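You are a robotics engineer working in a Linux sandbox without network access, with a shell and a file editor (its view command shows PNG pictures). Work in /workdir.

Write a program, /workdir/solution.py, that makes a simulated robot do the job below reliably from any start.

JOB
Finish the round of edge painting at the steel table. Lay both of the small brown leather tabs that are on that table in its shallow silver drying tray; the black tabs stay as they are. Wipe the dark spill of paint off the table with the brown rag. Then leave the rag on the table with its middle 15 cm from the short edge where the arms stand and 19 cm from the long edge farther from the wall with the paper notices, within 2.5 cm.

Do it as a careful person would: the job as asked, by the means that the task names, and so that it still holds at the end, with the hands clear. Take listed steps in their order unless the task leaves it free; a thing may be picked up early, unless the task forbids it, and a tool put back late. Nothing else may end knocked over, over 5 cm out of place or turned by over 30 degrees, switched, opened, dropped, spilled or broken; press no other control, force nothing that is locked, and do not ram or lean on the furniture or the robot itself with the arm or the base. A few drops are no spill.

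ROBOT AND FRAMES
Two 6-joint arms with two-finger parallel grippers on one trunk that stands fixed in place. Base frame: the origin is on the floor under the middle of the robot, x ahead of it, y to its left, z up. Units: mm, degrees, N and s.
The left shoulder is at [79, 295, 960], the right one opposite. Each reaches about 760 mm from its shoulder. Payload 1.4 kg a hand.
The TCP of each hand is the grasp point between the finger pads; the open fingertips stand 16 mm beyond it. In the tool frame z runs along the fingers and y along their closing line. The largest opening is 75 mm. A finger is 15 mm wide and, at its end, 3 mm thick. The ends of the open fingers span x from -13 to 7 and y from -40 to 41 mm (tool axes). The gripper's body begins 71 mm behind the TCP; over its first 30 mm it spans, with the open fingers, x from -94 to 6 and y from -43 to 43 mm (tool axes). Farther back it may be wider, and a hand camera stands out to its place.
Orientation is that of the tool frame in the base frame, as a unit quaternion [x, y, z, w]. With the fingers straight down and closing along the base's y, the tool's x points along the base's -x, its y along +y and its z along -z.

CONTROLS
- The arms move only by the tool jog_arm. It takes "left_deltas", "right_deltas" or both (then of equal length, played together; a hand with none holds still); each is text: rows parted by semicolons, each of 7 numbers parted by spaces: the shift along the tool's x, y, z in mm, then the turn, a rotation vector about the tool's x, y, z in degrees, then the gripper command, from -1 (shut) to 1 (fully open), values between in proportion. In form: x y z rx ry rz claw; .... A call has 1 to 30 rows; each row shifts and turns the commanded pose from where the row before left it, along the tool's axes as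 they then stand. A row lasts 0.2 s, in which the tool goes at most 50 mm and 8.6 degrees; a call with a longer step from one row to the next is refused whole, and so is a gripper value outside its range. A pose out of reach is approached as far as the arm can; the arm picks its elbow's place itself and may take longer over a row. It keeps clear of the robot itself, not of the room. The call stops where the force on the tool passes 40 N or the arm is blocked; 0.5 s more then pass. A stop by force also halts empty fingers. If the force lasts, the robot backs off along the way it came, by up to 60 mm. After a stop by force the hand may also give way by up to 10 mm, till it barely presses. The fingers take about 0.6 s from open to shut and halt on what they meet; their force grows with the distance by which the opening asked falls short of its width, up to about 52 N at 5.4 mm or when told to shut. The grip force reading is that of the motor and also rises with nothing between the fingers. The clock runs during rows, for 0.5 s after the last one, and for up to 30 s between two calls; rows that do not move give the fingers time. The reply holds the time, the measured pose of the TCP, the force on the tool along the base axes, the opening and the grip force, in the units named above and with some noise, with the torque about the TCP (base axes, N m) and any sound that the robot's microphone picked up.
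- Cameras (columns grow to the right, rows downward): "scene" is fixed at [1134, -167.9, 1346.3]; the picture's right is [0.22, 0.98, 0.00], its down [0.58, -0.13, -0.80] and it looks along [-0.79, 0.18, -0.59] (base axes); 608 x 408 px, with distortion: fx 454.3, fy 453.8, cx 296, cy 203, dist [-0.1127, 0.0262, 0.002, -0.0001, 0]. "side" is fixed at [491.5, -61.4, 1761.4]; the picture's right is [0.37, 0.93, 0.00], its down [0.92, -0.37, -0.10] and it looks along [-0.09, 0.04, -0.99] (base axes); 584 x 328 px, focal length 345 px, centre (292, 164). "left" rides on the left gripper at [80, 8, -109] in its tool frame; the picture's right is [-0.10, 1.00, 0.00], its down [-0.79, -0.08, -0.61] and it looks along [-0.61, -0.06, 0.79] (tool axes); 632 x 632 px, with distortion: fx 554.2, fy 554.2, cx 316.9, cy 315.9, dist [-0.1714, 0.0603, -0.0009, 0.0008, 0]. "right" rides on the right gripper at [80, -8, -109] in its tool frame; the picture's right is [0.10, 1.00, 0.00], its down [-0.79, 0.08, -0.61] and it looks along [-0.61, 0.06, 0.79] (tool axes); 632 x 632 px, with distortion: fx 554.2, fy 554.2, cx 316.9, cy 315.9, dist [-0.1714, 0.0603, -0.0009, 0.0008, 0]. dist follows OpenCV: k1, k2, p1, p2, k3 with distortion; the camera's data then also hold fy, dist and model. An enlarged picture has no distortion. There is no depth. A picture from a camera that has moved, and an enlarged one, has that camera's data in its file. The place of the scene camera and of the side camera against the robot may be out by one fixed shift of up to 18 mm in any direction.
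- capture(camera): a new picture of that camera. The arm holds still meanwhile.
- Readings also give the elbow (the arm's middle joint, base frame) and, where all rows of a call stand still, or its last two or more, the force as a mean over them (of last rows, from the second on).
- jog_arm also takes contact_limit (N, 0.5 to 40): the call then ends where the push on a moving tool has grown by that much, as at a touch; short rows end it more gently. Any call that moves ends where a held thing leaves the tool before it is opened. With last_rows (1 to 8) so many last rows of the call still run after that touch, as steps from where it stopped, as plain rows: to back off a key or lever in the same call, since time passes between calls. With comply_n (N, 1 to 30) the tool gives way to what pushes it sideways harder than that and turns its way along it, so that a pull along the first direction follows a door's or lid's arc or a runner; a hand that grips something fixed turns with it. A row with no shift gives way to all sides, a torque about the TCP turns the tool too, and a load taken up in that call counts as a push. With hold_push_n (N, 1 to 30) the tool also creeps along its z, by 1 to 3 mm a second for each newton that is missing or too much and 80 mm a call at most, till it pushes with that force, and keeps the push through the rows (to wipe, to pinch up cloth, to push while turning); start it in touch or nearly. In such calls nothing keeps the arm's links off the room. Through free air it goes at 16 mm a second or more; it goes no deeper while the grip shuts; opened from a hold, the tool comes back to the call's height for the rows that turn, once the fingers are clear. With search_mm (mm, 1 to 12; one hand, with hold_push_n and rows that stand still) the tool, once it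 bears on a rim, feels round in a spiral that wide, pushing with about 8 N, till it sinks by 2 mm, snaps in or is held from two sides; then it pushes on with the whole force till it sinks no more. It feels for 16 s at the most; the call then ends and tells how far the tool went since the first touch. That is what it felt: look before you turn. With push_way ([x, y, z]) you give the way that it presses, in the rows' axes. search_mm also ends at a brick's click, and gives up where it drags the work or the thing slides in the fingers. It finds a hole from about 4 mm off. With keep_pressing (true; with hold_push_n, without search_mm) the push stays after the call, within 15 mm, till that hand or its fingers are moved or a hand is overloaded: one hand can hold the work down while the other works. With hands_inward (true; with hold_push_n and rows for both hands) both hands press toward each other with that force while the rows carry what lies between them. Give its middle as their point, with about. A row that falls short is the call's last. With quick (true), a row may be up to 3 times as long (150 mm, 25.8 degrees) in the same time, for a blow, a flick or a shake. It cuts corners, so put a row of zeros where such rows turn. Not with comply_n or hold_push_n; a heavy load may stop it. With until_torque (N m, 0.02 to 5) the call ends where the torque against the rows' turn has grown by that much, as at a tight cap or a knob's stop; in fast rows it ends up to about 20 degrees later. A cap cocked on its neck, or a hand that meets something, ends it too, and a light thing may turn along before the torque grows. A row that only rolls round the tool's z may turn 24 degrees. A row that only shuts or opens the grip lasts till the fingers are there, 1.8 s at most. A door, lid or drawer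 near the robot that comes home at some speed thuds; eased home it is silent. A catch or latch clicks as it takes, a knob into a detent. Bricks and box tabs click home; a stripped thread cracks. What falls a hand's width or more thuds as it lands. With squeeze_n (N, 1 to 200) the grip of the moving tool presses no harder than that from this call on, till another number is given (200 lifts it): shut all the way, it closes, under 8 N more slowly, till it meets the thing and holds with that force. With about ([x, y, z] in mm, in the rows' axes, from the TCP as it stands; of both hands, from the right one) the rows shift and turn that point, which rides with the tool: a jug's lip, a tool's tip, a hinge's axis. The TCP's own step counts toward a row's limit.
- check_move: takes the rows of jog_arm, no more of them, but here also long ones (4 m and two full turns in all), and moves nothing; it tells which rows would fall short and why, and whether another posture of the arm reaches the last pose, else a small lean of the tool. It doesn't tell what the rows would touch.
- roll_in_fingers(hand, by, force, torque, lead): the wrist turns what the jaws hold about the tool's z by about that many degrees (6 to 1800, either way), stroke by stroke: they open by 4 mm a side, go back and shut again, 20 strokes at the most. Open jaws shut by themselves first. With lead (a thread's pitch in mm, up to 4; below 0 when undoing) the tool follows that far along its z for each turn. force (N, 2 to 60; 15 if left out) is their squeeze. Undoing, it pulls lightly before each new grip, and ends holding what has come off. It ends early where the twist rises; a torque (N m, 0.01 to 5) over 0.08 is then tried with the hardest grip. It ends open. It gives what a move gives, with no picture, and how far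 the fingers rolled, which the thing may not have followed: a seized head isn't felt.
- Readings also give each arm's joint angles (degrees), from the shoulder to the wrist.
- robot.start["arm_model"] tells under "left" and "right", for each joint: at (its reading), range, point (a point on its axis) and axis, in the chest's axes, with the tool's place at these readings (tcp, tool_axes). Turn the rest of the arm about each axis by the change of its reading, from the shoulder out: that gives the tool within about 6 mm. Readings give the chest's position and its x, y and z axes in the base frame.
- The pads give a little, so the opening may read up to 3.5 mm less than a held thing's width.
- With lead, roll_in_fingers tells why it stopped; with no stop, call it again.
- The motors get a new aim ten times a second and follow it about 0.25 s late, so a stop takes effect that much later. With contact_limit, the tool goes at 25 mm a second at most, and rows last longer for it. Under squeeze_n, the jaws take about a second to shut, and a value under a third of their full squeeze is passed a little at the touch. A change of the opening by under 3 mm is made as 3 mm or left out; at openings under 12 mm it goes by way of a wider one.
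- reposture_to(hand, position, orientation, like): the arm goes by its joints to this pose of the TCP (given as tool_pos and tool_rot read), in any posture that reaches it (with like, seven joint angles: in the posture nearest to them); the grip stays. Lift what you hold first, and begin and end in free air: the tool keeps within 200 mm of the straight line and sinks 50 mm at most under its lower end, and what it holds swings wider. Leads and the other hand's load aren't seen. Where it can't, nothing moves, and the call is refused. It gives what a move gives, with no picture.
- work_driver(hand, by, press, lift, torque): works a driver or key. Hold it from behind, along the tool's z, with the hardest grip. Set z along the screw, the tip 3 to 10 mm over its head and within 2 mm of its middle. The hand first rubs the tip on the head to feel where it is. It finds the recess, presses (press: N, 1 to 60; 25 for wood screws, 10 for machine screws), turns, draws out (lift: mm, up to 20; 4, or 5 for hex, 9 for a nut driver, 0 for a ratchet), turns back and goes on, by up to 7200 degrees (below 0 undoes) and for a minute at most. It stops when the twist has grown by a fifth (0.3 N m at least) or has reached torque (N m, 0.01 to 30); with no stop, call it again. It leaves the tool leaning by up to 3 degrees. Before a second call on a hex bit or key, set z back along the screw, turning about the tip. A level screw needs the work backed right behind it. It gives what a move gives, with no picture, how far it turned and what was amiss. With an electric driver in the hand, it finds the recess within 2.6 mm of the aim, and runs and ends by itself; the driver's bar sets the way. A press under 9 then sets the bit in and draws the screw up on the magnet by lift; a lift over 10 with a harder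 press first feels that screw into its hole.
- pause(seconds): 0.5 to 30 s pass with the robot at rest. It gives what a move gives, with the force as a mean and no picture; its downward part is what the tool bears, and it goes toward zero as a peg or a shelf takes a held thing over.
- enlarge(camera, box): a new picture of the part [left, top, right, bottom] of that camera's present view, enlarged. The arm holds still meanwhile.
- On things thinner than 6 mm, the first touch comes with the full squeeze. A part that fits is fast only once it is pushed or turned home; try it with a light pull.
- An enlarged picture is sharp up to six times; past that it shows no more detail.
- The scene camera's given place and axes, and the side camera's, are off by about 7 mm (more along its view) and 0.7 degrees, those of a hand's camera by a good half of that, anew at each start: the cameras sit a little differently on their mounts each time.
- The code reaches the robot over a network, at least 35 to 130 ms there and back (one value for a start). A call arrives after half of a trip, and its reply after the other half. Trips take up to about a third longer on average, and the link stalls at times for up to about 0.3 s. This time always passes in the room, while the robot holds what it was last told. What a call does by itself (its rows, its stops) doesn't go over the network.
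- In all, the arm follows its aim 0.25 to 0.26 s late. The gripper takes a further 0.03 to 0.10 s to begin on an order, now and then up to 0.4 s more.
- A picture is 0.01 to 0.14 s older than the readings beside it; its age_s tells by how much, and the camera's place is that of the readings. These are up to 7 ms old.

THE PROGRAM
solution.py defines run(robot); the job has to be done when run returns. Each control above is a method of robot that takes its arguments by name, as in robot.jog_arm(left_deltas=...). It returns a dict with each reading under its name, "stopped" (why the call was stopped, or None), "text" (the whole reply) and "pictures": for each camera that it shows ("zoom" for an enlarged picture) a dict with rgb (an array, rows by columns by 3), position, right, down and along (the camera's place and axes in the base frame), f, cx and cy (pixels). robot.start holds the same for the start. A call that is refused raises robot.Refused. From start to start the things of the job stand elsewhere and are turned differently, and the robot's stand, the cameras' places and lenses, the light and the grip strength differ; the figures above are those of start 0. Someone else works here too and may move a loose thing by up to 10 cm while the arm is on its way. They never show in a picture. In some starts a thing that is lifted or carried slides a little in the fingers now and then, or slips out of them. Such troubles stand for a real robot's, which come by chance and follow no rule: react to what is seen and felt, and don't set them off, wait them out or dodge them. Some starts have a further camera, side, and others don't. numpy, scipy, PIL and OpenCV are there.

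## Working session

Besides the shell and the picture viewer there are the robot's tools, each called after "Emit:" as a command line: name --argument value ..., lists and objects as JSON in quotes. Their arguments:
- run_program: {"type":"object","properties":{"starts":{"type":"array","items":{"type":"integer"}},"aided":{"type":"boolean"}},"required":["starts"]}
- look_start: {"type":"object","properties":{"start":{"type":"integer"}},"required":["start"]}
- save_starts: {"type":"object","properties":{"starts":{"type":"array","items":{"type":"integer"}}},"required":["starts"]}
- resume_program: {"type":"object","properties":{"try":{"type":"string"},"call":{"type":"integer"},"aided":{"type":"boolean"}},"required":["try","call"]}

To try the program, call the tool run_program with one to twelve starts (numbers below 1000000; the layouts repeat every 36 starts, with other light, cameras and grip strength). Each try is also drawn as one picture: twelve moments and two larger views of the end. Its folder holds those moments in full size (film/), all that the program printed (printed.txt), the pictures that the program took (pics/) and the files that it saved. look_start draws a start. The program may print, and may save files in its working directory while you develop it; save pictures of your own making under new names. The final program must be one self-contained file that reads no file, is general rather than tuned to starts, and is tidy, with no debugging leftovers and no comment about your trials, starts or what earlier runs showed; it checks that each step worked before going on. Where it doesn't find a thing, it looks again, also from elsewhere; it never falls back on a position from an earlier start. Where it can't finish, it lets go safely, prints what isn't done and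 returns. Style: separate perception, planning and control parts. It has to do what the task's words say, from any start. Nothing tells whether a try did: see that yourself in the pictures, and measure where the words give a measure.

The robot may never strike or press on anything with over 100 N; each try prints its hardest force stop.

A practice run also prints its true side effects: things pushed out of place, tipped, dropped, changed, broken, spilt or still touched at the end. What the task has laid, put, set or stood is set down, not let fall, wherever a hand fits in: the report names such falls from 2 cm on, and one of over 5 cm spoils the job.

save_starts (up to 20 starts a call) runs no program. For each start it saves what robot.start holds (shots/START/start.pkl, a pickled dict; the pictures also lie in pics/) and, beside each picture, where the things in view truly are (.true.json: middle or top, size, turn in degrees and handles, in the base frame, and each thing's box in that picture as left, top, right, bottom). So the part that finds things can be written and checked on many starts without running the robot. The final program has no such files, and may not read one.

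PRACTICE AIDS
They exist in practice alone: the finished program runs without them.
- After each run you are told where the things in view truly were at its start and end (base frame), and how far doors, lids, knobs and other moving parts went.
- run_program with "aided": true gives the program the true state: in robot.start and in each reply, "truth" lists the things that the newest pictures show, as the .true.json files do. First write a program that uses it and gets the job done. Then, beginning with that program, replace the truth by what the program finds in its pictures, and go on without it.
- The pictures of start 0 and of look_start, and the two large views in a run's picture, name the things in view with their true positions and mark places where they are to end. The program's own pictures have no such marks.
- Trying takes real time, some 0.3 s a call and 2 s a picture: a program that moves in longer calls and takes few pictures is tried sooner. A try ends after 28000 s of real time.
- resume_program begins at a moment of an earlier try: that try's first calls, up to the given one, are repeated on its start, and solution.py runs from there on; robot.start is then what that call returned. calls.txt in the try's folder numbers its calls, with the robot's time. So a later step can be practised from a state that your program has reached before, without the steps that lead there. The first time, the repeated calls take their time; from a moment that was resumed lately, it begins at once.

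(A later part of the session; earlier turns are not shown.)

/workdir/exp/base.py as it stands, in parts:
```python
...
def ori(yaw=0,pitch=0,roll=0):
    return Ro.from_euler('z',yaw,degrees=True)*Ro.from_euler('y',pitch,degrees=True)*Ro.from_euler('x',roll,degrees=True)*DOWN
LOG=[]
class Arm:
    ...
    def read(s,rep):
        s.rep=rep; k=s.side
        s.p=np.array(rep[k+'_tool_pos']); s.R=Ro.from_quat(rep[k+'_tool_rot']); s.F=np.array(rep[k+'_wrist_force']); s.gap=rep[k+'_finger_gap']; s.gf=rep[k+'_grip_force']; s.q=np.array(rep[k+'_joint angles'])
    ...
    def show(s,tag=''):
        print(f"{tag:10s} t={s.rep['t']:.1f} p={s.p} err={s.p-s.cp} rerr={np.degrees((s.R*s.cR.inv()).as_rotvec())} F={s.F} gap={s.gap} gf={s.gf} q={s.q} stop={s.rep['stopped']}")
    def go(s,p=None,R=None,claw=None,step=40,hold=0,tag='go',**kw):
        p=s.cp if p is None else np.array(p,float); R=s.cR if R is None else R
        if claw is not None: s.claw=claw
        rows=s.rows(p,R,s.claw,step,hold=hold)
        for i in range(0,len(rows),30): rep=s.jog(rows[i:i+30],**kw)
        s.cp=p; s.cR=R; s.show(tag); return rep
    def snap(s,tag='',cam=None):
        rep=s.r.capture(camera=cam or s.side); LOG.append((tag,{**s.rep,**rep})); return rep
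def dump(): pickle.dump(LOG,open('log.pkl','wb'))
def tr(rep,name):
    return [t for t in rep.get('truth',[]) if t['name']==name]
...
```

Emit:
run_program --starts '[1,5]' --aided true

```text
start 1: the program ran to its end; ended at 119 s after 119 calls; force stops 0; side effects: none; picture: runs/009_start1/film.png
truly, at the start (base frame, mm): leather tab middle [373.0, -80.0, 751.0], turned -57.0 degrees; drying tray middle [600.0, -245.0, 758.0], turned 0.0 degrees; leather tab middle [422.0, -15.0, 751.0], turned -90.0 degrees; wiping rag middle [436.0, 143.0, 760.0], its own corners [[357.0, 187.0, 759.0], [362.0, 91.0, 762.0], [510.0, 70.0, 757.0], [502.0, 163.0, 760.0]], 39% lying open; steel table top [930.0, 80.0, 750.0], turned -90.0 degrees; pink paint box flap middle [364.0, -152.0, 807.0], turned to -0.0 degrees (shut 0.0, open 115.0); edge paint box middle [360.0, -194.0, 788.0], turned -95.0 degrees; leather tab middle [340.0, -68.0, 751.0], turned -58.0 degrees; pink box roller middle [358.0, -224.0, 794.0], turned to 0.0 degrees (shut 0.0, open 360.0); leather tab middle [324.0, 7.0, 751.0], turned -88.0 degrees; leather tab middle [347.0, 14.0, 751.0], turned -66.0 degrees; leather tab middle [370.0, 3.0, 751.0], turned -68.0 degrees; round bamboo stand middle [374.0, -199.0, 759.0], turned -90.0 degrees; leather tab middle [419.0, -96.0, 754.0], turned -45.0 degrees; leather tab middle [423.0, -82.0, 753.0], turned -13.0 degrees; leather tab middle [432.0, -76.0, 759.0], turned 2.0 degrees
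truly, at the end (base frame, mm): leather tab middle [373.0, -80.0, 751.0], turned -57.0 degrees; drying tray middle [600.0, -245.0, 758.0], turned 0.0 degrees; leather tab middle [416.0, -12.0, 758.0], turned -88.0 degrees; wiping rag middle [436.0, 143.0, 760.0], its own corners [[357.0, 187.0, 759.0], [362.0, 91.0, 762.0], [510.0, 70.0, 757.0], [502.0, 163.0, 760.0]], 39% lying open; steel table top [930.0, 80.0, 750.0], turned -90.0 degrees; leather tab middle [441.0, -45.0, 758.0], turned 54.0 degrees; leather tab middle [426.0, -52.0, 754.0], turned 37.0 degrees; leather tab middle [462.0, -42.0, 761.0], turned -64.0 degrees; leather tab middle [427.0, -58.0, 751.0], turned 51.0 degrees; leather tab middle [452.0, -45.0, 754.0], turned 26.0 degrees; leather tab middle [447.0, 14.0, 753.0], turned -79.0 degrees; leather tab middle [370.0, 3.0, 751.0], turned -68.0 degrees; leather tab middle [458.0, -48.0, 756.0], turned 25.0 degrees; leather tab middle [458.0, -37.0, 751.0], turned 14.0 degrees; leather tab middle [432.0, -76.0, 759.0], turned 2.0 degrees; leather tab middle [439.0, 27.0, 751.0], turned -40.0 degrees
truly, parts that move: pink paint box flap turns from 0 (shut) to 115 (open) degrees: -0 at the start, -0 to -0 on the way, -0 at the end; pink box roller turns from 0 (shut) to 360 (open) degrees: 0 at the start, 0 to 0 on the way, 0 at the end
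rr=[ 3.1 -3.7 -0.7] F=[ 6.4  4.8 -2.5] gap=30.1 gf=0.1 q=[ 40.4  60.9   0.   55.5  65.5  84.1 -49.3] stop=None
   tab [418.9 -12.4] -89.7 457 [16.  32.3] e [-0.5  2.9] true [420.0, -15.0, 751.0]
go         t=105.7 p=[425.4  -8.1 788.8] err=[24.  12.4  5.8] rerr=[ 4.4 -4.9 -0.6] F=[-1.5 -2.2  0.7] gap=30.1 gf=0.0 q=[ 40.6  61.    0.   55.7  63.5  84.1 -49.4] stop=None
   tab [417.8 -12. ] -89.6 453 [32.2 15.9] e [-6.5 -3.1] true [420.0, -15.0, 751.0]
go         t=106.5 p=[418.1 -13.4 773.8] err=[23.2 10.3 -4.2] rerr=[ 3.6 -4.2 -0.6] F=[ 9.2  6.6 -2.4] gap=30.1 gf=0.0 q=[ 40.7  60.9   0.   59.6  60.8  84.1 -49.4] stop=None
touch      t=107.7 p=[418.8 -13.  772.9] err=[23.9 10.7 22.9] rerr=[ 3.7 -4.3 -0.6] F=[-0.1  0.2  0.2] gap=30.1 gf=0.0 q=[ 40.6  61.    0.   59.5  60.5  84.1 -49.4] stop=stopped in row 3 (right hand): the force on the tool changed by as much as was asked; the commanded pose now lies on the row's line, as far along as the tool got
push       t=108.8 p=[420.  -11.6 770.4] err=[25.1 12.1 -2.5] rerr=[ 4.2 -4.8 -0.6] F=[0.3 1.1 1. ] gap=30.1 gf=0.1 q=[ 40.7  61.    0.   60.   59.4  84.1 -49.4] stop=None
pinch      t=112.7 p=[417.7 -11.  777.4] err=[22.8 12.7  4.5] rerr=[ 4.  -4.6 -0.8] F=[-2.5 -1.7  5.8] gap=1.0 gf=33.0 q=[ 40.9  60.2   0.   60.   60.4  84.  -49. ] stop=None
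go         t=114.2 p=[412.3 -15.6 790.2] err=[ 17.4   8.1 -27.2] rerr=[ 3.3 -3.6 -0.7] F=[ 4.9  5.3 -2.4] gap=1.0 gf=32.7 q=[ 40.9  58.7   0.   60.1  63.1  84.  -49. ] stop=None
   LIFTED 1.0 {'name': 'leather tab', 'centre': [412.0, -17.0, 769.0], 'size': [31.0, 16.0, 2.0], 'yaw': -89.0, 'tilt': 85, 'foot_top_z': [761.0, 777.0]}
go         t=115.1 p=[417.8  -9.8 777.4] err=[22.9 13.9 -4.6] rerr=[ 4.4 -4.9 -0.6] F=[-5.1 -3.4  5.2] gap=1.0 gf=32.2 q=[ 41.   59.9   0.   60.6  59.7  84.  -48.9] stop=None
touch      t=116.1 p=[417.3 -10.4 778.6] err=[22.4 13.3 28.6] rerr=[ 4.3 -4.9 -0.8] F=[ 1.1  0.  -0.1] gap=1.0 gf=32.8 q=[ 41.   59.8   0.   60.5  60.1  84.  -48.9] stop=stopped in row 2 (right hand): the force on the tool changed by as much as was asked; the commanded pose now lies on the row's line, as far along as the tool got
go         t=117.7 p=[417.1 -10.6 778.7] err=[22.2 13.1  0.1] rerr=[ 4.2 -4.8 -0.8] F=[-2.7 -2.7  0. ] gap=30.1 gf=0.0 q=[ 41.   59.8   0.   60.4  60.2  84.  -48.9] stop=None
go         t=119.0 p=[411.6 -17.  828.1] err=[ 16.7   6.7 -10.5] rerr=[ 3.6 -4.  -0.8] F=[ 6.6  5.7 -2.3] gap=30.1 gf=0.1 q=[ 40.8  55.3   0.   57.6  68.5  84.  -49. ] stop=None

start 5: the program crashed; ended at 72 s after 72 calls; force stops 0; side effects: tab is still touched; tab is still touched; tab does not stay where it was left; picture: runs/009_start5/film.png
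truly, at the start (base frame, mm): leather tab middle [367.0, -85.0, 751.0], turned -106.0 degrees; drying tray middle [600.0, -245.0, 758.0], turned 0.0 degrees; leather tab middle [422.0, -15.0, 751.0], turned -90.0 degrees; wiping rag middle [436.0, 143.0, 760.0], its own corners [[357.0, 187.0, 759.0], [362.0, 91.0, 762.0], [510.0, 70.0, 757.0], [502.0, 163.0, 760.0]], 39% lying open; steel table top [930.0, 80.0, 750.0], turned -90.0 degrees; pink paint box flap middle [364.0, -152.0, 807.0], turned to -0.0 degrees (shut 0.0, open 115.0); leather tab middle [340.0, -68.0, 751.0], turned -58.0 degrees; edge paint box middle [360.0, -194.0, 788.0], turned -95.0 degrees; pink box roller middle [358.0, -224.0, 794.0], turned to 0.0 degrees (shut 0.0, open 360.0); leather tab middle [324.0, 7.0, 751.0], turned -88.0 degrees; leather tab middle [346.0, 14.0, 751.0], turned -66.0 degrees; leather tab middle [370.0, 3.0, 751.0], turned -68.0 degrees; round bamboo stand middle [374.0, -198.0, 759.0], turned -90.0 degrees; leather tab middle [419.0, -96.0, 754.0], turned -45.0 degrees; leather tab middle [423.0, -82.0, 753.0], turned -13.0 degrees; leather tab middle [432.0, -75.0, 759.0], turned 2.0 degrees
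truly, at the end (base frame, mm): leather tab middle [367.0, -85.0, 751.0], turned -106.0 degrees; drying tray middle [600.0, -245.0, 758.0], turned 0.0 degrees; leather tab middle [418.0, -14.0, 751.0], turned -92.0 degrees; wiping rag middle [436.0, 143.0, 760.0], its own corners [[357.0, 187.0, 759.0], [362.0, 91.0, 762.0], [510.0, 70.0, 757.0], [502.0, 163.0, 760.0]], 39% lying open; steel table top [930.0, 80.0, 750.0], turned -90.0 degrees; leather tab middle [447.0, 14.0, 753.0], turned -79.0 degrees; leather tab middle [439.0, 28.0, 751.0], turned -40.0 degrees; leather tab middle [465.0, 2.0, 751.0], turned -96.0 degrees; leather tab middle [470.0, 25.0, 752.0], turned 75.0 degrees; leather tab middle [478.0, -17.0, 761.0], turned 74.0 degrees; leather tab middle [482.0, 30.0, 754.0], turned 33.0 degrees; leather tab middle [488.0, -8.0, 753.0], turned -96.0 degrees; leather tab middle [458.0, -37.0, 751.0], turned 14.0 degrees; leather tab middle [479.0, -29.0, 754.0], turned 31.0 degrees; leather tab middle [462.0, -42.0, 761.0], turned -64.0 degrees; leather tab middle [441.0, -45.0, 758.0], turned 54.0 degrees
truly, parts that move: pink paint box flap turns from 0 (shut) to 115 (open) degrees: -0 at the start, -0 to -0 on the way, -0 at the end; pink box roller turns from 0 (shut) to 360 (open) degrees: 0 at the start, 0 to 0 on the way, 0 at the end
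ose now lies on the row's line, as far along as the tool got
push       t=58.8 p=[408.7   6.4 771.6] err=[13.2  9.8 -0.8] rerr=[ 1.8 -2.3  0.2] F=[-6.  -3.9  2.3] gap=30.0 gf=0.0 q=[ 46.6  55.1   0.   72.   46.2  94.9 -40. ] stop=None
pinch      t=63.5 p=[409.8   8.  770.5] err=[14.3 11.4 -1.9] rerr=[ 2.  -2.8 -0. ] F=[-3.3 -3.4  7.1] gap=14.9 gf=12.4 q=[ 46.7  55.3   0.   72.   45.6  95.2 -39.7] stop=None
go         t=65.0 p=[405.7   5.2 781.8] err=[ 10.2   8.6 -28.7] rerr=[ 1.2 -1.9  0.2] F=[ 0.5 -0.2 -2.3] gap=14.9 gf=12.0 q=[ 46.8  54.1   0.   71.5  48.4  95.2 -39.7] stop=None
   LIFTED 14.9 {'name': 'leather tab', 'centre': [412.0, -19.0, 766.0], 'size': [31.0, 16.0, 2.0], 'yaw': -92.0, 'tilt': 11, 'foot_top_z': [761.0, 770.0]}
go         t=65.9 p=[412.6  11.4 771.8] err=[ 17.1  14.8 -10.2] rerr=[ 2.7 -3.3  0.1] F=[-4.2 -4.7  2.1] gap=14.9 gf=12.8 q=[ 46.7  55.3   0.   71.6  45.1  95.2 -39.7] stop=None
touch      t=66.9 p=[411.4   9.9 772.1] err=[15.9 13.3 22.1] rerr=[ 2.3 -2.9  0.1] F=[-4.  -3.2 -0.4] gap=14.9 gf=12.4 q=[ 46.7  55.3   0.   71.6  45.6  95.2 -39.7] stop=stopped in row 2 (right hand): the force on the tool changed by as much as was asked; the commanded pose now lies on the row's line, as far along as the tool got
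go         t=68.5 p=[415.   11.  773.1] err=[19.5 14.4  1. ] rerr=[ 2.4 -3.9  0.1] F=[1.  0.  0.8] gap=29.8 gf=0.1 q=[ 46.7  55.2   0.   71.5  45.   95.8 -39.8] stop=None
go         t=69.9 p=[407.4   2.7 822.9] err=[11.9  6.1 -9.2] rerr=[ 1.1 -2.5  0. ] F=[-0.6  0.6 -2.9] gap=29.8 gf=0.1 q=[ 46.6  50.4   0.   68.7  54.6  95.7 -39.9] stop=None
=== roll 6
go         t=71.2 p=[429.4  21.7 841.9] err=[17.4 13.8 11.9] rerr=[ 3.7 -5.  -0.2] F=[-9.1 -8.4 -1.3] gap=29.8 gf=0.1 q=[ 43.3  66.1   0.   33.5  78.3  86.3 -42.5] stop=None
   tab [438.9  36. ] 85.9 601 [38.4 17.7] e [ 9.9 15.1] true [418.0, -14.0, 751.0]
go         t=72.0 p=[461.9  55.4 821. ] err=[40.  32.4 21. ] rerr=[  9.3 -10.9  -0.1] F=[-6.6 -5.8 -1.8] gap=29.8 gf=0.1 q=[ 43.5  75.5   0.   19.5  74.7  86.3 -42.5] stop=None
Traceback (most recent call last):
  File "solution.py", line 73, in run
    c,ang,area,sz=min(T,key=lambda t:np.linalg.norm(t[0]-c))
                  ~~~^^^^^^^^^^^^^^^^^^^^^^^^^^^^^^^^^^^^^^^
ValueError: min() iterable argument is empty
```

```bash
cd /workdir; sed 's/stop=stopped in row.*/STOP/' runs/009_start1/printed.txt | head -56;  grep -h 'LIFTED\|===' runs/009_start*/printed.txt; sed 's/stop=stopped in row.*/STOP/' runs/009_start5/printed.txt | head -18
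```

```text
=== roll 0
go         t=3.2 p=[423.  -17.6 834.4] err=[ 1.  -2.6  4.4] rerr=[ 0.4 -0.2 -0.2] F=[-3.3 -2.6 -0.2] gap=30.1 gf=0.1 q=[ 41.9  55.1   0.   56.8  67.6  89.9 -47.9] stop=None
   tab [421.6 -13.1] 88.6 444 [32.1 15.7] e [-1.5  6.3] true [422.0, -15.0, 751.0]
go         t=4.3 p=[426.1 -10.7 805.9] err=[ 5.6 -2.   5.9] rerr=[ 0.5 -0.5 -0.1] F=[-0.6 -0.9  1.5] gap=30.1 gf=0.0 q=[ 42.2  58.9   0.   56.3  64.2  89.9 -46.4] stop=None
   tab [420.5 -11.8] 88.7 451 [32.2 15.9] e [-5.7  0.8] true [422.0, -15.0, 751.0]
go         t=5.4 p=[420.2  -7.2 788.5] err=[5.3 0.7 5.5] rerr=[ 0.6 -0.5  0. ] F=[0.9 0.1 0.8] gap=30.1 gf=0.1 q=[ 42.9  59.3   0.   59.6  60.4  89.9 -45.8] stop=None
   tab [420.2 -11.7] 88.6 455 [32.4 15.9] e [-0.1 -2.7] true [422.0, -15.0, 751.0]
go         t=6.2 p=[418.3  -9.6 782. ] err=[3.5 0.9 4. ] rerr=[ 0.5 -0.3  0. ] F=[5.  4.6 0.4] gap=30.1 gf=0.0 q=[ 42.9  59.2   0.   61.2  59.   89.9 -45.8] stop=None
touch      t=7.3 p=[418.2  -9.7 781.2] err=[ 3.4  0.8 31.2] rerr=[ 0.5 -0.3  0. ] F=[ 5.2  4.7 -0.4] gap=30.1 gf=0.0 q=[ 42.9  59.2   0.   61.4  58.8  89.9 -45.8] STOP
push       t=8.5 p=[418.7  -8.5 779.8] err=[ 3.9  2.  -1.4] rerr=[ 0.6 -0.5  0. ] F=[-1.  -1.2  1.8] gap=30.1 gf=0.0 q=[ 43.   59.3   0.   61.5  58.3  89.9 -45.8] stop=None
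pinch      t=12.3 p=[418.4  -9.9 769.1] err=[  3.6   0.6 -12.1] rerr=[ 0.6 -0.5 -0.1] F=[-4.2 -3.7  4.1] gap=0.0 gf=41.6 q=[ 42.9  60.1   0.   62.6  56.5  89.9 -45.7] stop=None
go         t=13.9 p=[413.1 -14.4 783.3] err=[ -1.7  -3.9 -25.8] rerr=[-0.6  0.8 -0.1] F=[ 5.3  4.3 -3. ] gap=0.0 gf=41.2 q=[ 42.9  59.1   0.   61.4  60.6  90.  -45.7] stop=None
   LIFTED 0.0 {'name': 'leather tab', 'centre': [422.0, -15.0, 751.0], 'size': [31.0, 16.0, 2.0], 'yaw': -90.0, 'tilt': 0, 'foot_top_z': [750.0, 752.0]}
go         t=14.7 p=[420.3  -7.8 775.9] err=[ 5.5  2.7 -6.1] rerr=[ 1.  -1.  -0.1] F=[ 0.5 -1.3  1.4] gap=0.0 gf=42.3 q=[ 42.9  59.5   0.   62.   57.1  90.  -45.7] stop=None
touch      t=15.8 p=[419.1 -10.  771.4] err=[ 4.3  0.5 21.4] rerr=[ 0.5 -0.5 -0.1] F=[-2.3 -2.1 -0.6] gap=0.0 gf=41.8 q=[ 42.8  60.1   0.   62.   57.2  90.  -45.7] STOP
go         t=17.4 p=[419.6  -9.6 770.9] err=[ 4.8  0.9 -0.5] rerr=[ 0.7 -0.6 -0.1] F=[ 2.4  2.9 -1.3] gap=30.1 gf=0.1 q=[ 42.8  60.1   0.   62.2  56.8  90.  -45.7] stop=None
go         t=18.7 p=[415.5 -13.5 824.2] err=[ 0.7 -3.  -7.2] rerr=[ 0.   0.  -0.1] F=[-2.9 -2.8 -1.4] gap=30.1 gf=0.0 q=[ 42.8  55.6   0.   58.3  66.1  90.  -45.8] stop=None
=== roll -3
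go         t=19.7 p=[423.1 -12.6 825.9] err=[ 2.9 -0.9 -4.1] rerr=[ 0.6 -0.2 -0.2] F=[ 5.3  4.3 -0.1] gap=30.1 gf=0.1 q=[ 42.9  54.    0.   60.9  62.4  91.8 -45.4] stop=None
   tab [421.6 -12.2] 88.5 446 [32.1 15.7] e [-2.4  2.3] true [422.0, -15.0, 751.0]
go         t=20.8 p=[426.   -6.8 810.8] err=[ 8.2  2.6 10.8] rerr=[ 2.1 -1.6 -0.3] F=[0.4 0.5 1.8] gap=30.1 gf=0.0 q=[ 43.1  54.3   0.   63.8  57.2  91.8 -45. ] stop=None
   tab [420.8 -12. ] 88.4 450 [32.1 15.8] e [-6.4 -3.8] true [422.0, -15.0, 751.0]
go         t=21.8 p=[419.2 -10.1 791.5] err=[7.8 3.1 8.5] rerr=[ 1.7 -1.2 -0.3] F=[ 0.9 -0.4  1.3] gap=30.1 gf=0.0 q=[ 43.4  54.6   0.   67.9  53.4  91.8 -44.8] stop=None
   tab [421.  -11.9] 88.5 449 [32.1 15.8] e [ 0.7 -0.2] true [422.0, -15.0, 751.0]
go         t=22.7 p=[419.6 -10.  787.8] err=[7.5 3.4 9.8] rerr=[ 1.7 -1.3 -0.3] F=[ 0.9 -1.2  2.3] gap=30.1 gf=0.1 q=[ 43.4  54.8   0.   68.2  52.7  91.8 -44.8] stop=None
touch      t=23.6 p=[419.6 -10.8 786.2] err=[ 7.5  2.6 36.2] rerr=[ 1.7 -1.2 -0.4] F=[0.8 0.8 0.4] gap=30.1 gf=0.0 q=[ 43.3  55.1   0.   68.2  52.7  91.7 -44.8] STOP
push       t=24.8 p=[421.9  -8.4 785.6] err=[ 9.8  5.  -0.6] rerr=[ 2.1 -1.7 -0.3] F=[-0.2 -0.8  1.5] gap=30.1 gf=0.0 q=[ 43.3  55.1   0.   68.2  51.8  91.7 -44.8] stop=None
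pinch      t=28.8 p=[422.9  -7.9 769.8] err=[ 10.8   5.5 -16.4] rerr=[ 2.3 -1.7 -0.4] F=[-2.4 -1.2  3.2] gap=0.0 gf=0.2 q=[ 43.3  56.8   0.   68.8  49.4  91.7 -44.8] stop=None
go         t=30.4 p=[417.3 -13.5 786.9] err=[  5.2  -0.1 -22.9] rerr=[ 0.9 -0.3 -0.4] F=[ 0.4 -0.4 -2.3] gap=0.0 gf=0.0 q=[ 43.2  55.3   0.   67.6  54.1  91.7 -44.8] stop=None
   LIFTED 0.0 {'name': 'leather tab', 'centre': [422.0, -15.0, 751.0], 'size': [31.0, 16.0, 2.0], 'yaw': -90.0, 'tilt': 0, 'foot_top_z': [750.0, 752.0]}
go         t=31.3 p=[424.   -5.5 777. ] err=[11.9  7.9 -5. ] rerr=[ 2.5 -2.1 -0.3] F=[-4.4 -3.8  2.8] gap=0.0 gf=0.0 q=[ 43.4  56.2   0.   68.2  50.2  91.7 -44.8] stop=None
touch      t=32.3 p=[423.5  -6.7 774. ] err=[11.4  6.7 24. ] rerr=[ 2.3 -1.9 -0.3] F=[ 0.7 -0.1 -0.6] gap=0.0 gf=0.0 q=[ 43.3  56.6   0.   68.2  50.2  91.7 -44.8] STOP
go         t=33.9 p=[423.6  -6.8 774.1] err=[11.5  6.6  0.1] rerr=[ 2.3 -1.9 -0.3] F=[-0.3 -0.3 -0.3] gap=30.1 gf=0.0 q=[ 43.3  56.6   0.   68.2  50.2  91.7 -44.8] stop=None
go         t=35.2 p=[419.2 -12.1 826. ] err=[ 7.1  1.3 -8. ] rerr=[ 1.6 -1.  -0.4] F=[ 0.2 -0.8 -2.1] gap=30.1 gf=0.1 q=[ 43.2  51.9   0.   64.8  59.4  91.7 -44.9] stop=None
=== roll 3
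go         t=36.2 p=[429.9  -6.5 835.4] err=[8.9 5.4 5.4] rerr=[ 2.2 -2.4 -0.3] F=[-9.1 -7.5 -1.4] gap=30.1 gf=0.0 q=[ 41.6  58.8   0.   49.5  70.8  87.9 -46.7] stop=None
   tab [421.8 -14. ] 88.4 446 [32.1 15.8] e [-7.9 -6.2] true [422.0, -15.0, 751.0]
go         t=37.3 p=[422.2 -13.  797.3] err=[ 9.   5.1 -2.7] rerr=[ 1.6 -1.8 -0.2] F=[ 7.4  7.  -1. ] gap=30.1 gf=0.0 q=[ 41.6  58.7   0.   58.5  62.6  87.9 -46.6] stop=None
   tab [422.  -13.1] 88.3 456 [32.4 15.9] e [0.2 1.4] true [422.0, -15.0, 751.0]
go         t=38.4 p=[425.7  -9.4 791.7] err=[12.4  7.3  8.7] rerr=[ 2.5 -2.7 -0.1] F=[-2.  -1.4  1.7] gap=30.1 gf=0.0 q=[ 41.6  58.8   0.   59.4  60.2  87.9 -46.6] stop=None
   tab [421.5 -13.8] 88.6 452 [32.2 15.9] e [-4.  -3.1] true [422.0, -15.0, 751.0]
go         t=39.2 p=[421.3 -12.3 781.8] err=[12.   7.5  3.8] rerr=[ 2.2 -2.4 -0.1] F=[2.  0.9 1.5] gap=30.1 gf=0.1 q=[ 41.7  58.8   0.   61.9  58.3  87.9 -46.6] stop=None
touch      t=40.1 p=[420.7 -13.1 781.1] err=[11.4  6.7 31.1] rerr=[ 2.  -2.2  0. ] F=[ 1.6  1.4 -0.1] gap=30.1 gf=0.2 q=[ 41.7  58.7   0.   62.1  58.3  87.9 -46.6] STOP
push       t=41.2 p=[421.1 -11.9 777.3] err=[11.8  7.9 -3.8] rerr=[ 2.7 -2.4 -0.2] F=[1.9 1.2 0.9] gap=30.1 gf=0.1 q=[ 41.7  58.8   0.   62.9  57.   87.6 -46.4] stop=None
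pinch      t=44.9 p=[421.8 -10.1 769.4] err=[ 12.5   9.7 -11.7] rerr=[ 2.8 -2.7 -0.2] F=[-0.3  0.   4.6] gap=0.0 gf=0.1 q=[ 41.8  59.5   0.   63.3  55.5  87.6 -46.3] stop=None
go         t=46.5 p=[413.9 -16.5 785.7] err=[  4.6   3.3 -23.7] rerr=[ 1.3 -1.2 -0.1] F=[ 4.2  3.3 -2.5] gap=0.0 gf=0.2 q=[ 41.9  57.9   0.   62.8  59.7  87.6 -46.4] stop=None
   LIFTED 0.0 {'name': 'leather tab', 'centre': [422.0, -15.0, 751.0], 'size': [31.0, 16.0, 2.0], 'yaw': -90.0, 'tilt': 0, 'foot_top_z': [750.0, 752.0]}
go         t=47.3 p=[422.8  -9.5 778.1] err=[13.5 10.3 -3.9] rerr=[ 3.1 -3.  -0.2] F=[-0.1  0.4  3.1] gap=0.0 gf=0.1 q=[ 41.8  58.6   0.   63.   56.3  87.6 -46.3] stop=None
touch      t=48.3 p=[421.7 -11.2 773.8] err=[12.4  8.6 23.8] rerr=[ 2.7 -2.6 -0.2] F=[ 1.1  0.2 -1.4] gap=0.0 gf=0.0 q=[ 41.7  59.1   0.   63.   56.4  87.6 -46.4] STOP
go         t=49.9 p=[421.5 -10.9 773.8] err=[12.2  8.9  0. ] rerr=[ 2.7 -2.6 -0.2] F=[ 1.3  0.6 -0.8] gap=30.1 gf=0.0 q=[ 41.7  59.1   0.   63.   56.4  87.7 -46.4] stop=None
go         t=51.2 p=[417.5 -15.4 827.2] err=[ 8.2  4.4 -6.6] rerr=[ 2.2 -2.1 -0.2] F=[ 0.9  1.1 -1.8] gap=30.1 gf=0.0 q=[ 41.7  54.4   0.   59.5  65.3  87.6 -46.4] stop=None
=== roll -6
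go         t=52.4 p=[432.2  -8.3 828.3] err=[10.7  5.5 -1.7] rerr=[ 2.5 -2.1 -0.4] F=[ 3.   2.3 -0.4] gap=30.1 gf=0.1 q=[ 43.2  50.9   0.   66.2  55.3  93.9 -45.2] stop=None
   tab [421.6 -11.3] 88.5 447 [32.1 15.8] e [-12.8  -1.6] true [422.0, -15.0, 751.0]
go         t=53.5 p=[420.9  -7.8 801.1] err=[12.2  7.6  1.1] rerr=[ 2.7 -2.2 -0.3] F=[4.1 4.2 0.6] gap=30.1 gf=0.1 q=[ 44.2  50.8   0.   73.   48.5  93.9 -44.2] stop=None
   tab [421.3 -11.6] 88.2 453 [32.2 15.9] e [-1.8 -2.5] true [422.0, -15.0, 751.0]
=== roll 0
   LIFTED 0.0 {'name': 'leather tab', 'centre': [422.0, -15.0, 751.0], 'size': [31.0, 16.0, 2.0], 'yaw': -90.0, 'tilt': 0, 'foot_top_z': [750.0, 752.0]}
=== roll -3
   LIFTED 0.0 {'name': 'leather tab', 'centre': [422.0, -15.0, 751.0], 'size': [31.0, 16.0, 2.0], 'yaw': -90.0, 'tilt': 0, 'foot_top_z': [750.0, 752.0]}
=== roll 3
   LIFTED 0.0 {'name': 'leather tab', 'centre': [422.0, -15.0, 751.0], 'size': [31.0, 16.0, 2.0], 'yaw': -90.0, 'tilt': 0, 'foot_top_z': [750.0, 752.0]}
=== roll -6
   LIFTED 0.0 {'name': 'leather tab', 'centre': [422.0, -15.0, 751.0], 'size': [31.0, 16.0, 2.0], 'yaw': -90.0, 'tilt': 0, 'foot_top_z': [750.0, 752.0]}
=== roll 6
   LIFTED 0.0 {'name': 'leather tab', 'centre': [421.0, -15.0, 751.0], 'size': [31.0, 16.0, 2.0], 'yaw': -90.0, 'tilt': 0, 'foot_top_z': [750.0, 752.0]}
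=== roll -9
   LIFTED 0.0 {'name': 'leather tab', 'centre': [421.0, -15.0, 751.0], 'size': [31.0, 16.0, 2.0], 'yaw': -90.0, 'tilt': 0, 'foot_top_z': [750.0, 752.0]}
=== roll 9
   LIFTED 1.0 {'name': 'leather tab', 'centre': [412.0, -17.0, 769.0], 'size': [31.0, 16.0, 2.0], 'yaw': -89.0, 'tilt': 85, 'foot_top_z': [761.0, 777.0]}
=== roll 0
   LIFTED 0.0 {'name': 'leather tab', 'centre': [418.0, -16.0, 751.0], 'size': [31.0, 16.0, 2.0], 'yaw': -91.0, 'tilt': 0, 'foot_top_z': [750.0, 752.0]}
=== roll -3
   LIFTED 0.0 {'name': 'leather tab', 'centre': [416.0, -16.0, 751.0], 'size': [31.0, 16.0, 2.0], 'yaw': -92.0, 'tilt': 0, 'foot_top_z': [750.0, 752.0]}
=== roll 3
   LIFTED 0.0 {'name': 'leather tab', 'centre': [416.0, -16.0, 751.0], 'size': [31.0, 16.0, 2.0], 'yaw': -92.0, 'tilt': 0, 'foot_top_z': [750.0, 752.0]}
=== roll -6
   LIFTED 14.9 {'name': 'leather tab', 'centre': [412.0, -19.0, 766.0], 'size': [31.0, 16.0, 2.0], 'yaw': -92.0, 'tilt': 11, 'foot_top_z': [761.0, 770.0]}
=== roll 6
=== roll 0
go         t=3.2 p=[422.8 -13.8 834.1] err=[0.8 1.2 4.1] rerr=[ 0.4 -0.6 -0.1] F=[-2.4 -1.5  0.5] gap=29.8 gf=0.1 q=[ 42.3  55.6   0.   56.   67.7  90.1 -47.5] stop=None
   tab [423.2   6.1] 88.4 469 [33.5 15.9] e [ 0.3 21.8] true [422.0, -15.0, 751.0]
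go         t=4.3 p=[421.4   5.9 803.4] err=[-0.9 -0.9  3.4] rerr=[ 0.2 -0.3  0.2] F=[-4.  -5.3 -0.2] gap=29.8 gf=0.1 q=[ 44.   62.1   0.   50.7  66.8  90.1 -44.5] stop=None
   tab [418.8   6.7] 88.4 472 [33.5 16. ] e [-2.7  2.8] true [422.0, -15.0, 751.0]
go         t=5.4 p=[422.3  10.4 791.1] err=[2.7 0.8 8.1] rerr=[ 0.6 -0.8  0.1] F=[0.7 0.3 2.8] gap=29.8 gf=0.1 q=[ 44.3  63.1   0.   51.4  64.4  90.1 -44.2] stop=None
   tab [417.9   7.1] 88.6 470 [33.5 15.9] e [-4.5 -1.5] true [422.0, -15.0, 751.0]
go         t=6.3 p=[413.2   4.6 773.9] err=[-1.9 -3.5 -4.1] rerr=[-0.6  0.4  0.1] F=[ 5.7  5.3 -1.3] gap=29.8 gf=0.1 q=[ 44.6  63.4   0.   55.1  62.2  90.1 -44. ] stop=None
touch      t=7.5 p=[415.9   7.4 776.1] err=[ 0.8 -0.7 26.1] rerr=[-0.  -0.2  0.1] F=[-3.3 -4.3  0.1] gap=29.8 gf=0.2 q=[ 44.6  63.4   0.   54.5  62.   90.1 -44. ] STOP
push       t=8.7 p=[418.    9.7 772.2] err=[ 2.9  1.6 -3.9] rerr=[ 0.5 -0.7  0.1] F=[-1.2 -1.8  1. ] gap=29.8 gf=0.1 q=[ 44.6  63.7   0.   54.8  60.7  90.1 -44. ] stop=None
pinch      t=12.7 p=[419.4   9.1 769.6] err=[ 4.3  1.  -6.5] rerr=[ 0.4 -1.1 -0. ] F=[-3.1 -2.7  4.8] gap=0.0 gf=25.7 q=[ 44.5  63.8   0.   55.2  60.   90.5 -43.8] stop=None
go         t=14.3 p=[413.2   3.4 781.7] err=[ -1.9  -4.7 -27.9] rerr=[-1.1  0.5 -0. ] F=[-3.8 -3.2 -2.3] gap=0.0 gf=25.6 q=[ 44.5  63.2   0.   53.8  64.2  90.4 -43.8] stop=None
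   LIFTED 0.0 {'name': 'leather tab', 'centre': [418.0, -16.0, 751.0], 'size': [31.0, 16.0, 2.0], 'yaw': -91.0, 'tilt': 0, 'foot_top_z': [750.0, 752.0]}
go         t=15.2 p=[420.8  10.8 773. ] err=[ 5.7  2.7 -9. ] rerr=[ 0.7 -1.2 -0.1] F=[-4.2 -3.4  2.7] gap=0.0 gf=25.5 q=[ 44.6  63.8   0.   54.3  60.5  90.4 -43.8] stop=None
touch      t=16.3 p=[420.3  10.  771.3] err=[ 5.2  1.9 21.3] rerr=[ 0.5 -1.1 -0. ] F=[-0.2 -0.5  1.2] gap=0.0 gf=26.1 q=[ 44.5  64.    0.   54.4  60.5  90.5 -43.8] STOP
go         t=17.9 p=[420.3  10.  771.4] err=[5.2 1.9 0.1] rerr=[ 0.3 -1.1 -0. ] F=[-0.6  0.4 -0.1] gap=30.0 gf=0.1 q=[ 44.6  64.    0.   54.4  60.5  90.5 -43.8] stop=None
go         t=19.2 p=[419.2   8.5 821.6] err=[ 4.1  0.4 -9.7] rerr=[-0.2 -0.5 -0. ] F=[ 2.2  0.9 -2.1] gap=30.0 gf=0.0 q=[ 44.5  61.7   0.   47.4  70.7  90.5 -43.8] stop=None
=== roll -3
```

```bash
cd /workdir; cat > exp/e5.py <<'E'
def run(robot):
    a=Arm(robot,'right')
    LOG.append(('start',robot.start))
    c=np.array(tr(robot.start,'drying tray')[0]['centre'][:2])+[-210,200]
    S=np.array([60,-300,0.])
    def at(d,z,R,tag):
        a.go([*(c+d),z],R,claw=0.5,hold=1,tag=tag); a.snap(tag)
    def swing(deg,tag):
        Z=Ro.from_euler('z',deg,degrees=True)
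        a.go(S+Z.apply(a.cp-S),Z*a.cR,hold=1,tag=tag); a.snap(tag)
    at([-40,0],930,ori(0),'s0')
    swing(8,'s1'); swing(-16,'s2')
    at([0,0],860,ori(0),'s3')
    at([0,0],860,ori(45),'s4')
    at([0,0],860,ori(90),'s5')
    swing(6,'s6'); swing(-12,'s7')
    at([0,0],820,ori(90),'s8')
    at([0,0],790,ori(90),'s9')
    at([0,0],840,ori(90),'s10')
    at([0,0],840,ori(90,0,8),'s11')
    at([0,0],840,ori(90,0,-8),'s12')
    at([0,0],860,ori(135),'s13')
    at([0,0],860,ori(20,-20),'s14')
    at([0,0],860,ori(-45),'s15')
    rep=robot.reposture_to(hand='right',position=[*c,880],orientation=list(ori(0).as_quat())); a.read(rep); a.cp=np.array([*c,880]); a.cR=ori(0); a.show('repo'); print(rep['text'][-300:])
    print(robot.check_move(right_deltas='-250 -200 80 0 0 0 1')['text'])
    r=robot.check_move(right_deltas='-50 0 0 0 0 0 1'); print(r)
    dump()
E
cat exp/base.py exp/e5.py > solution.py
```

```text
(no output)
```

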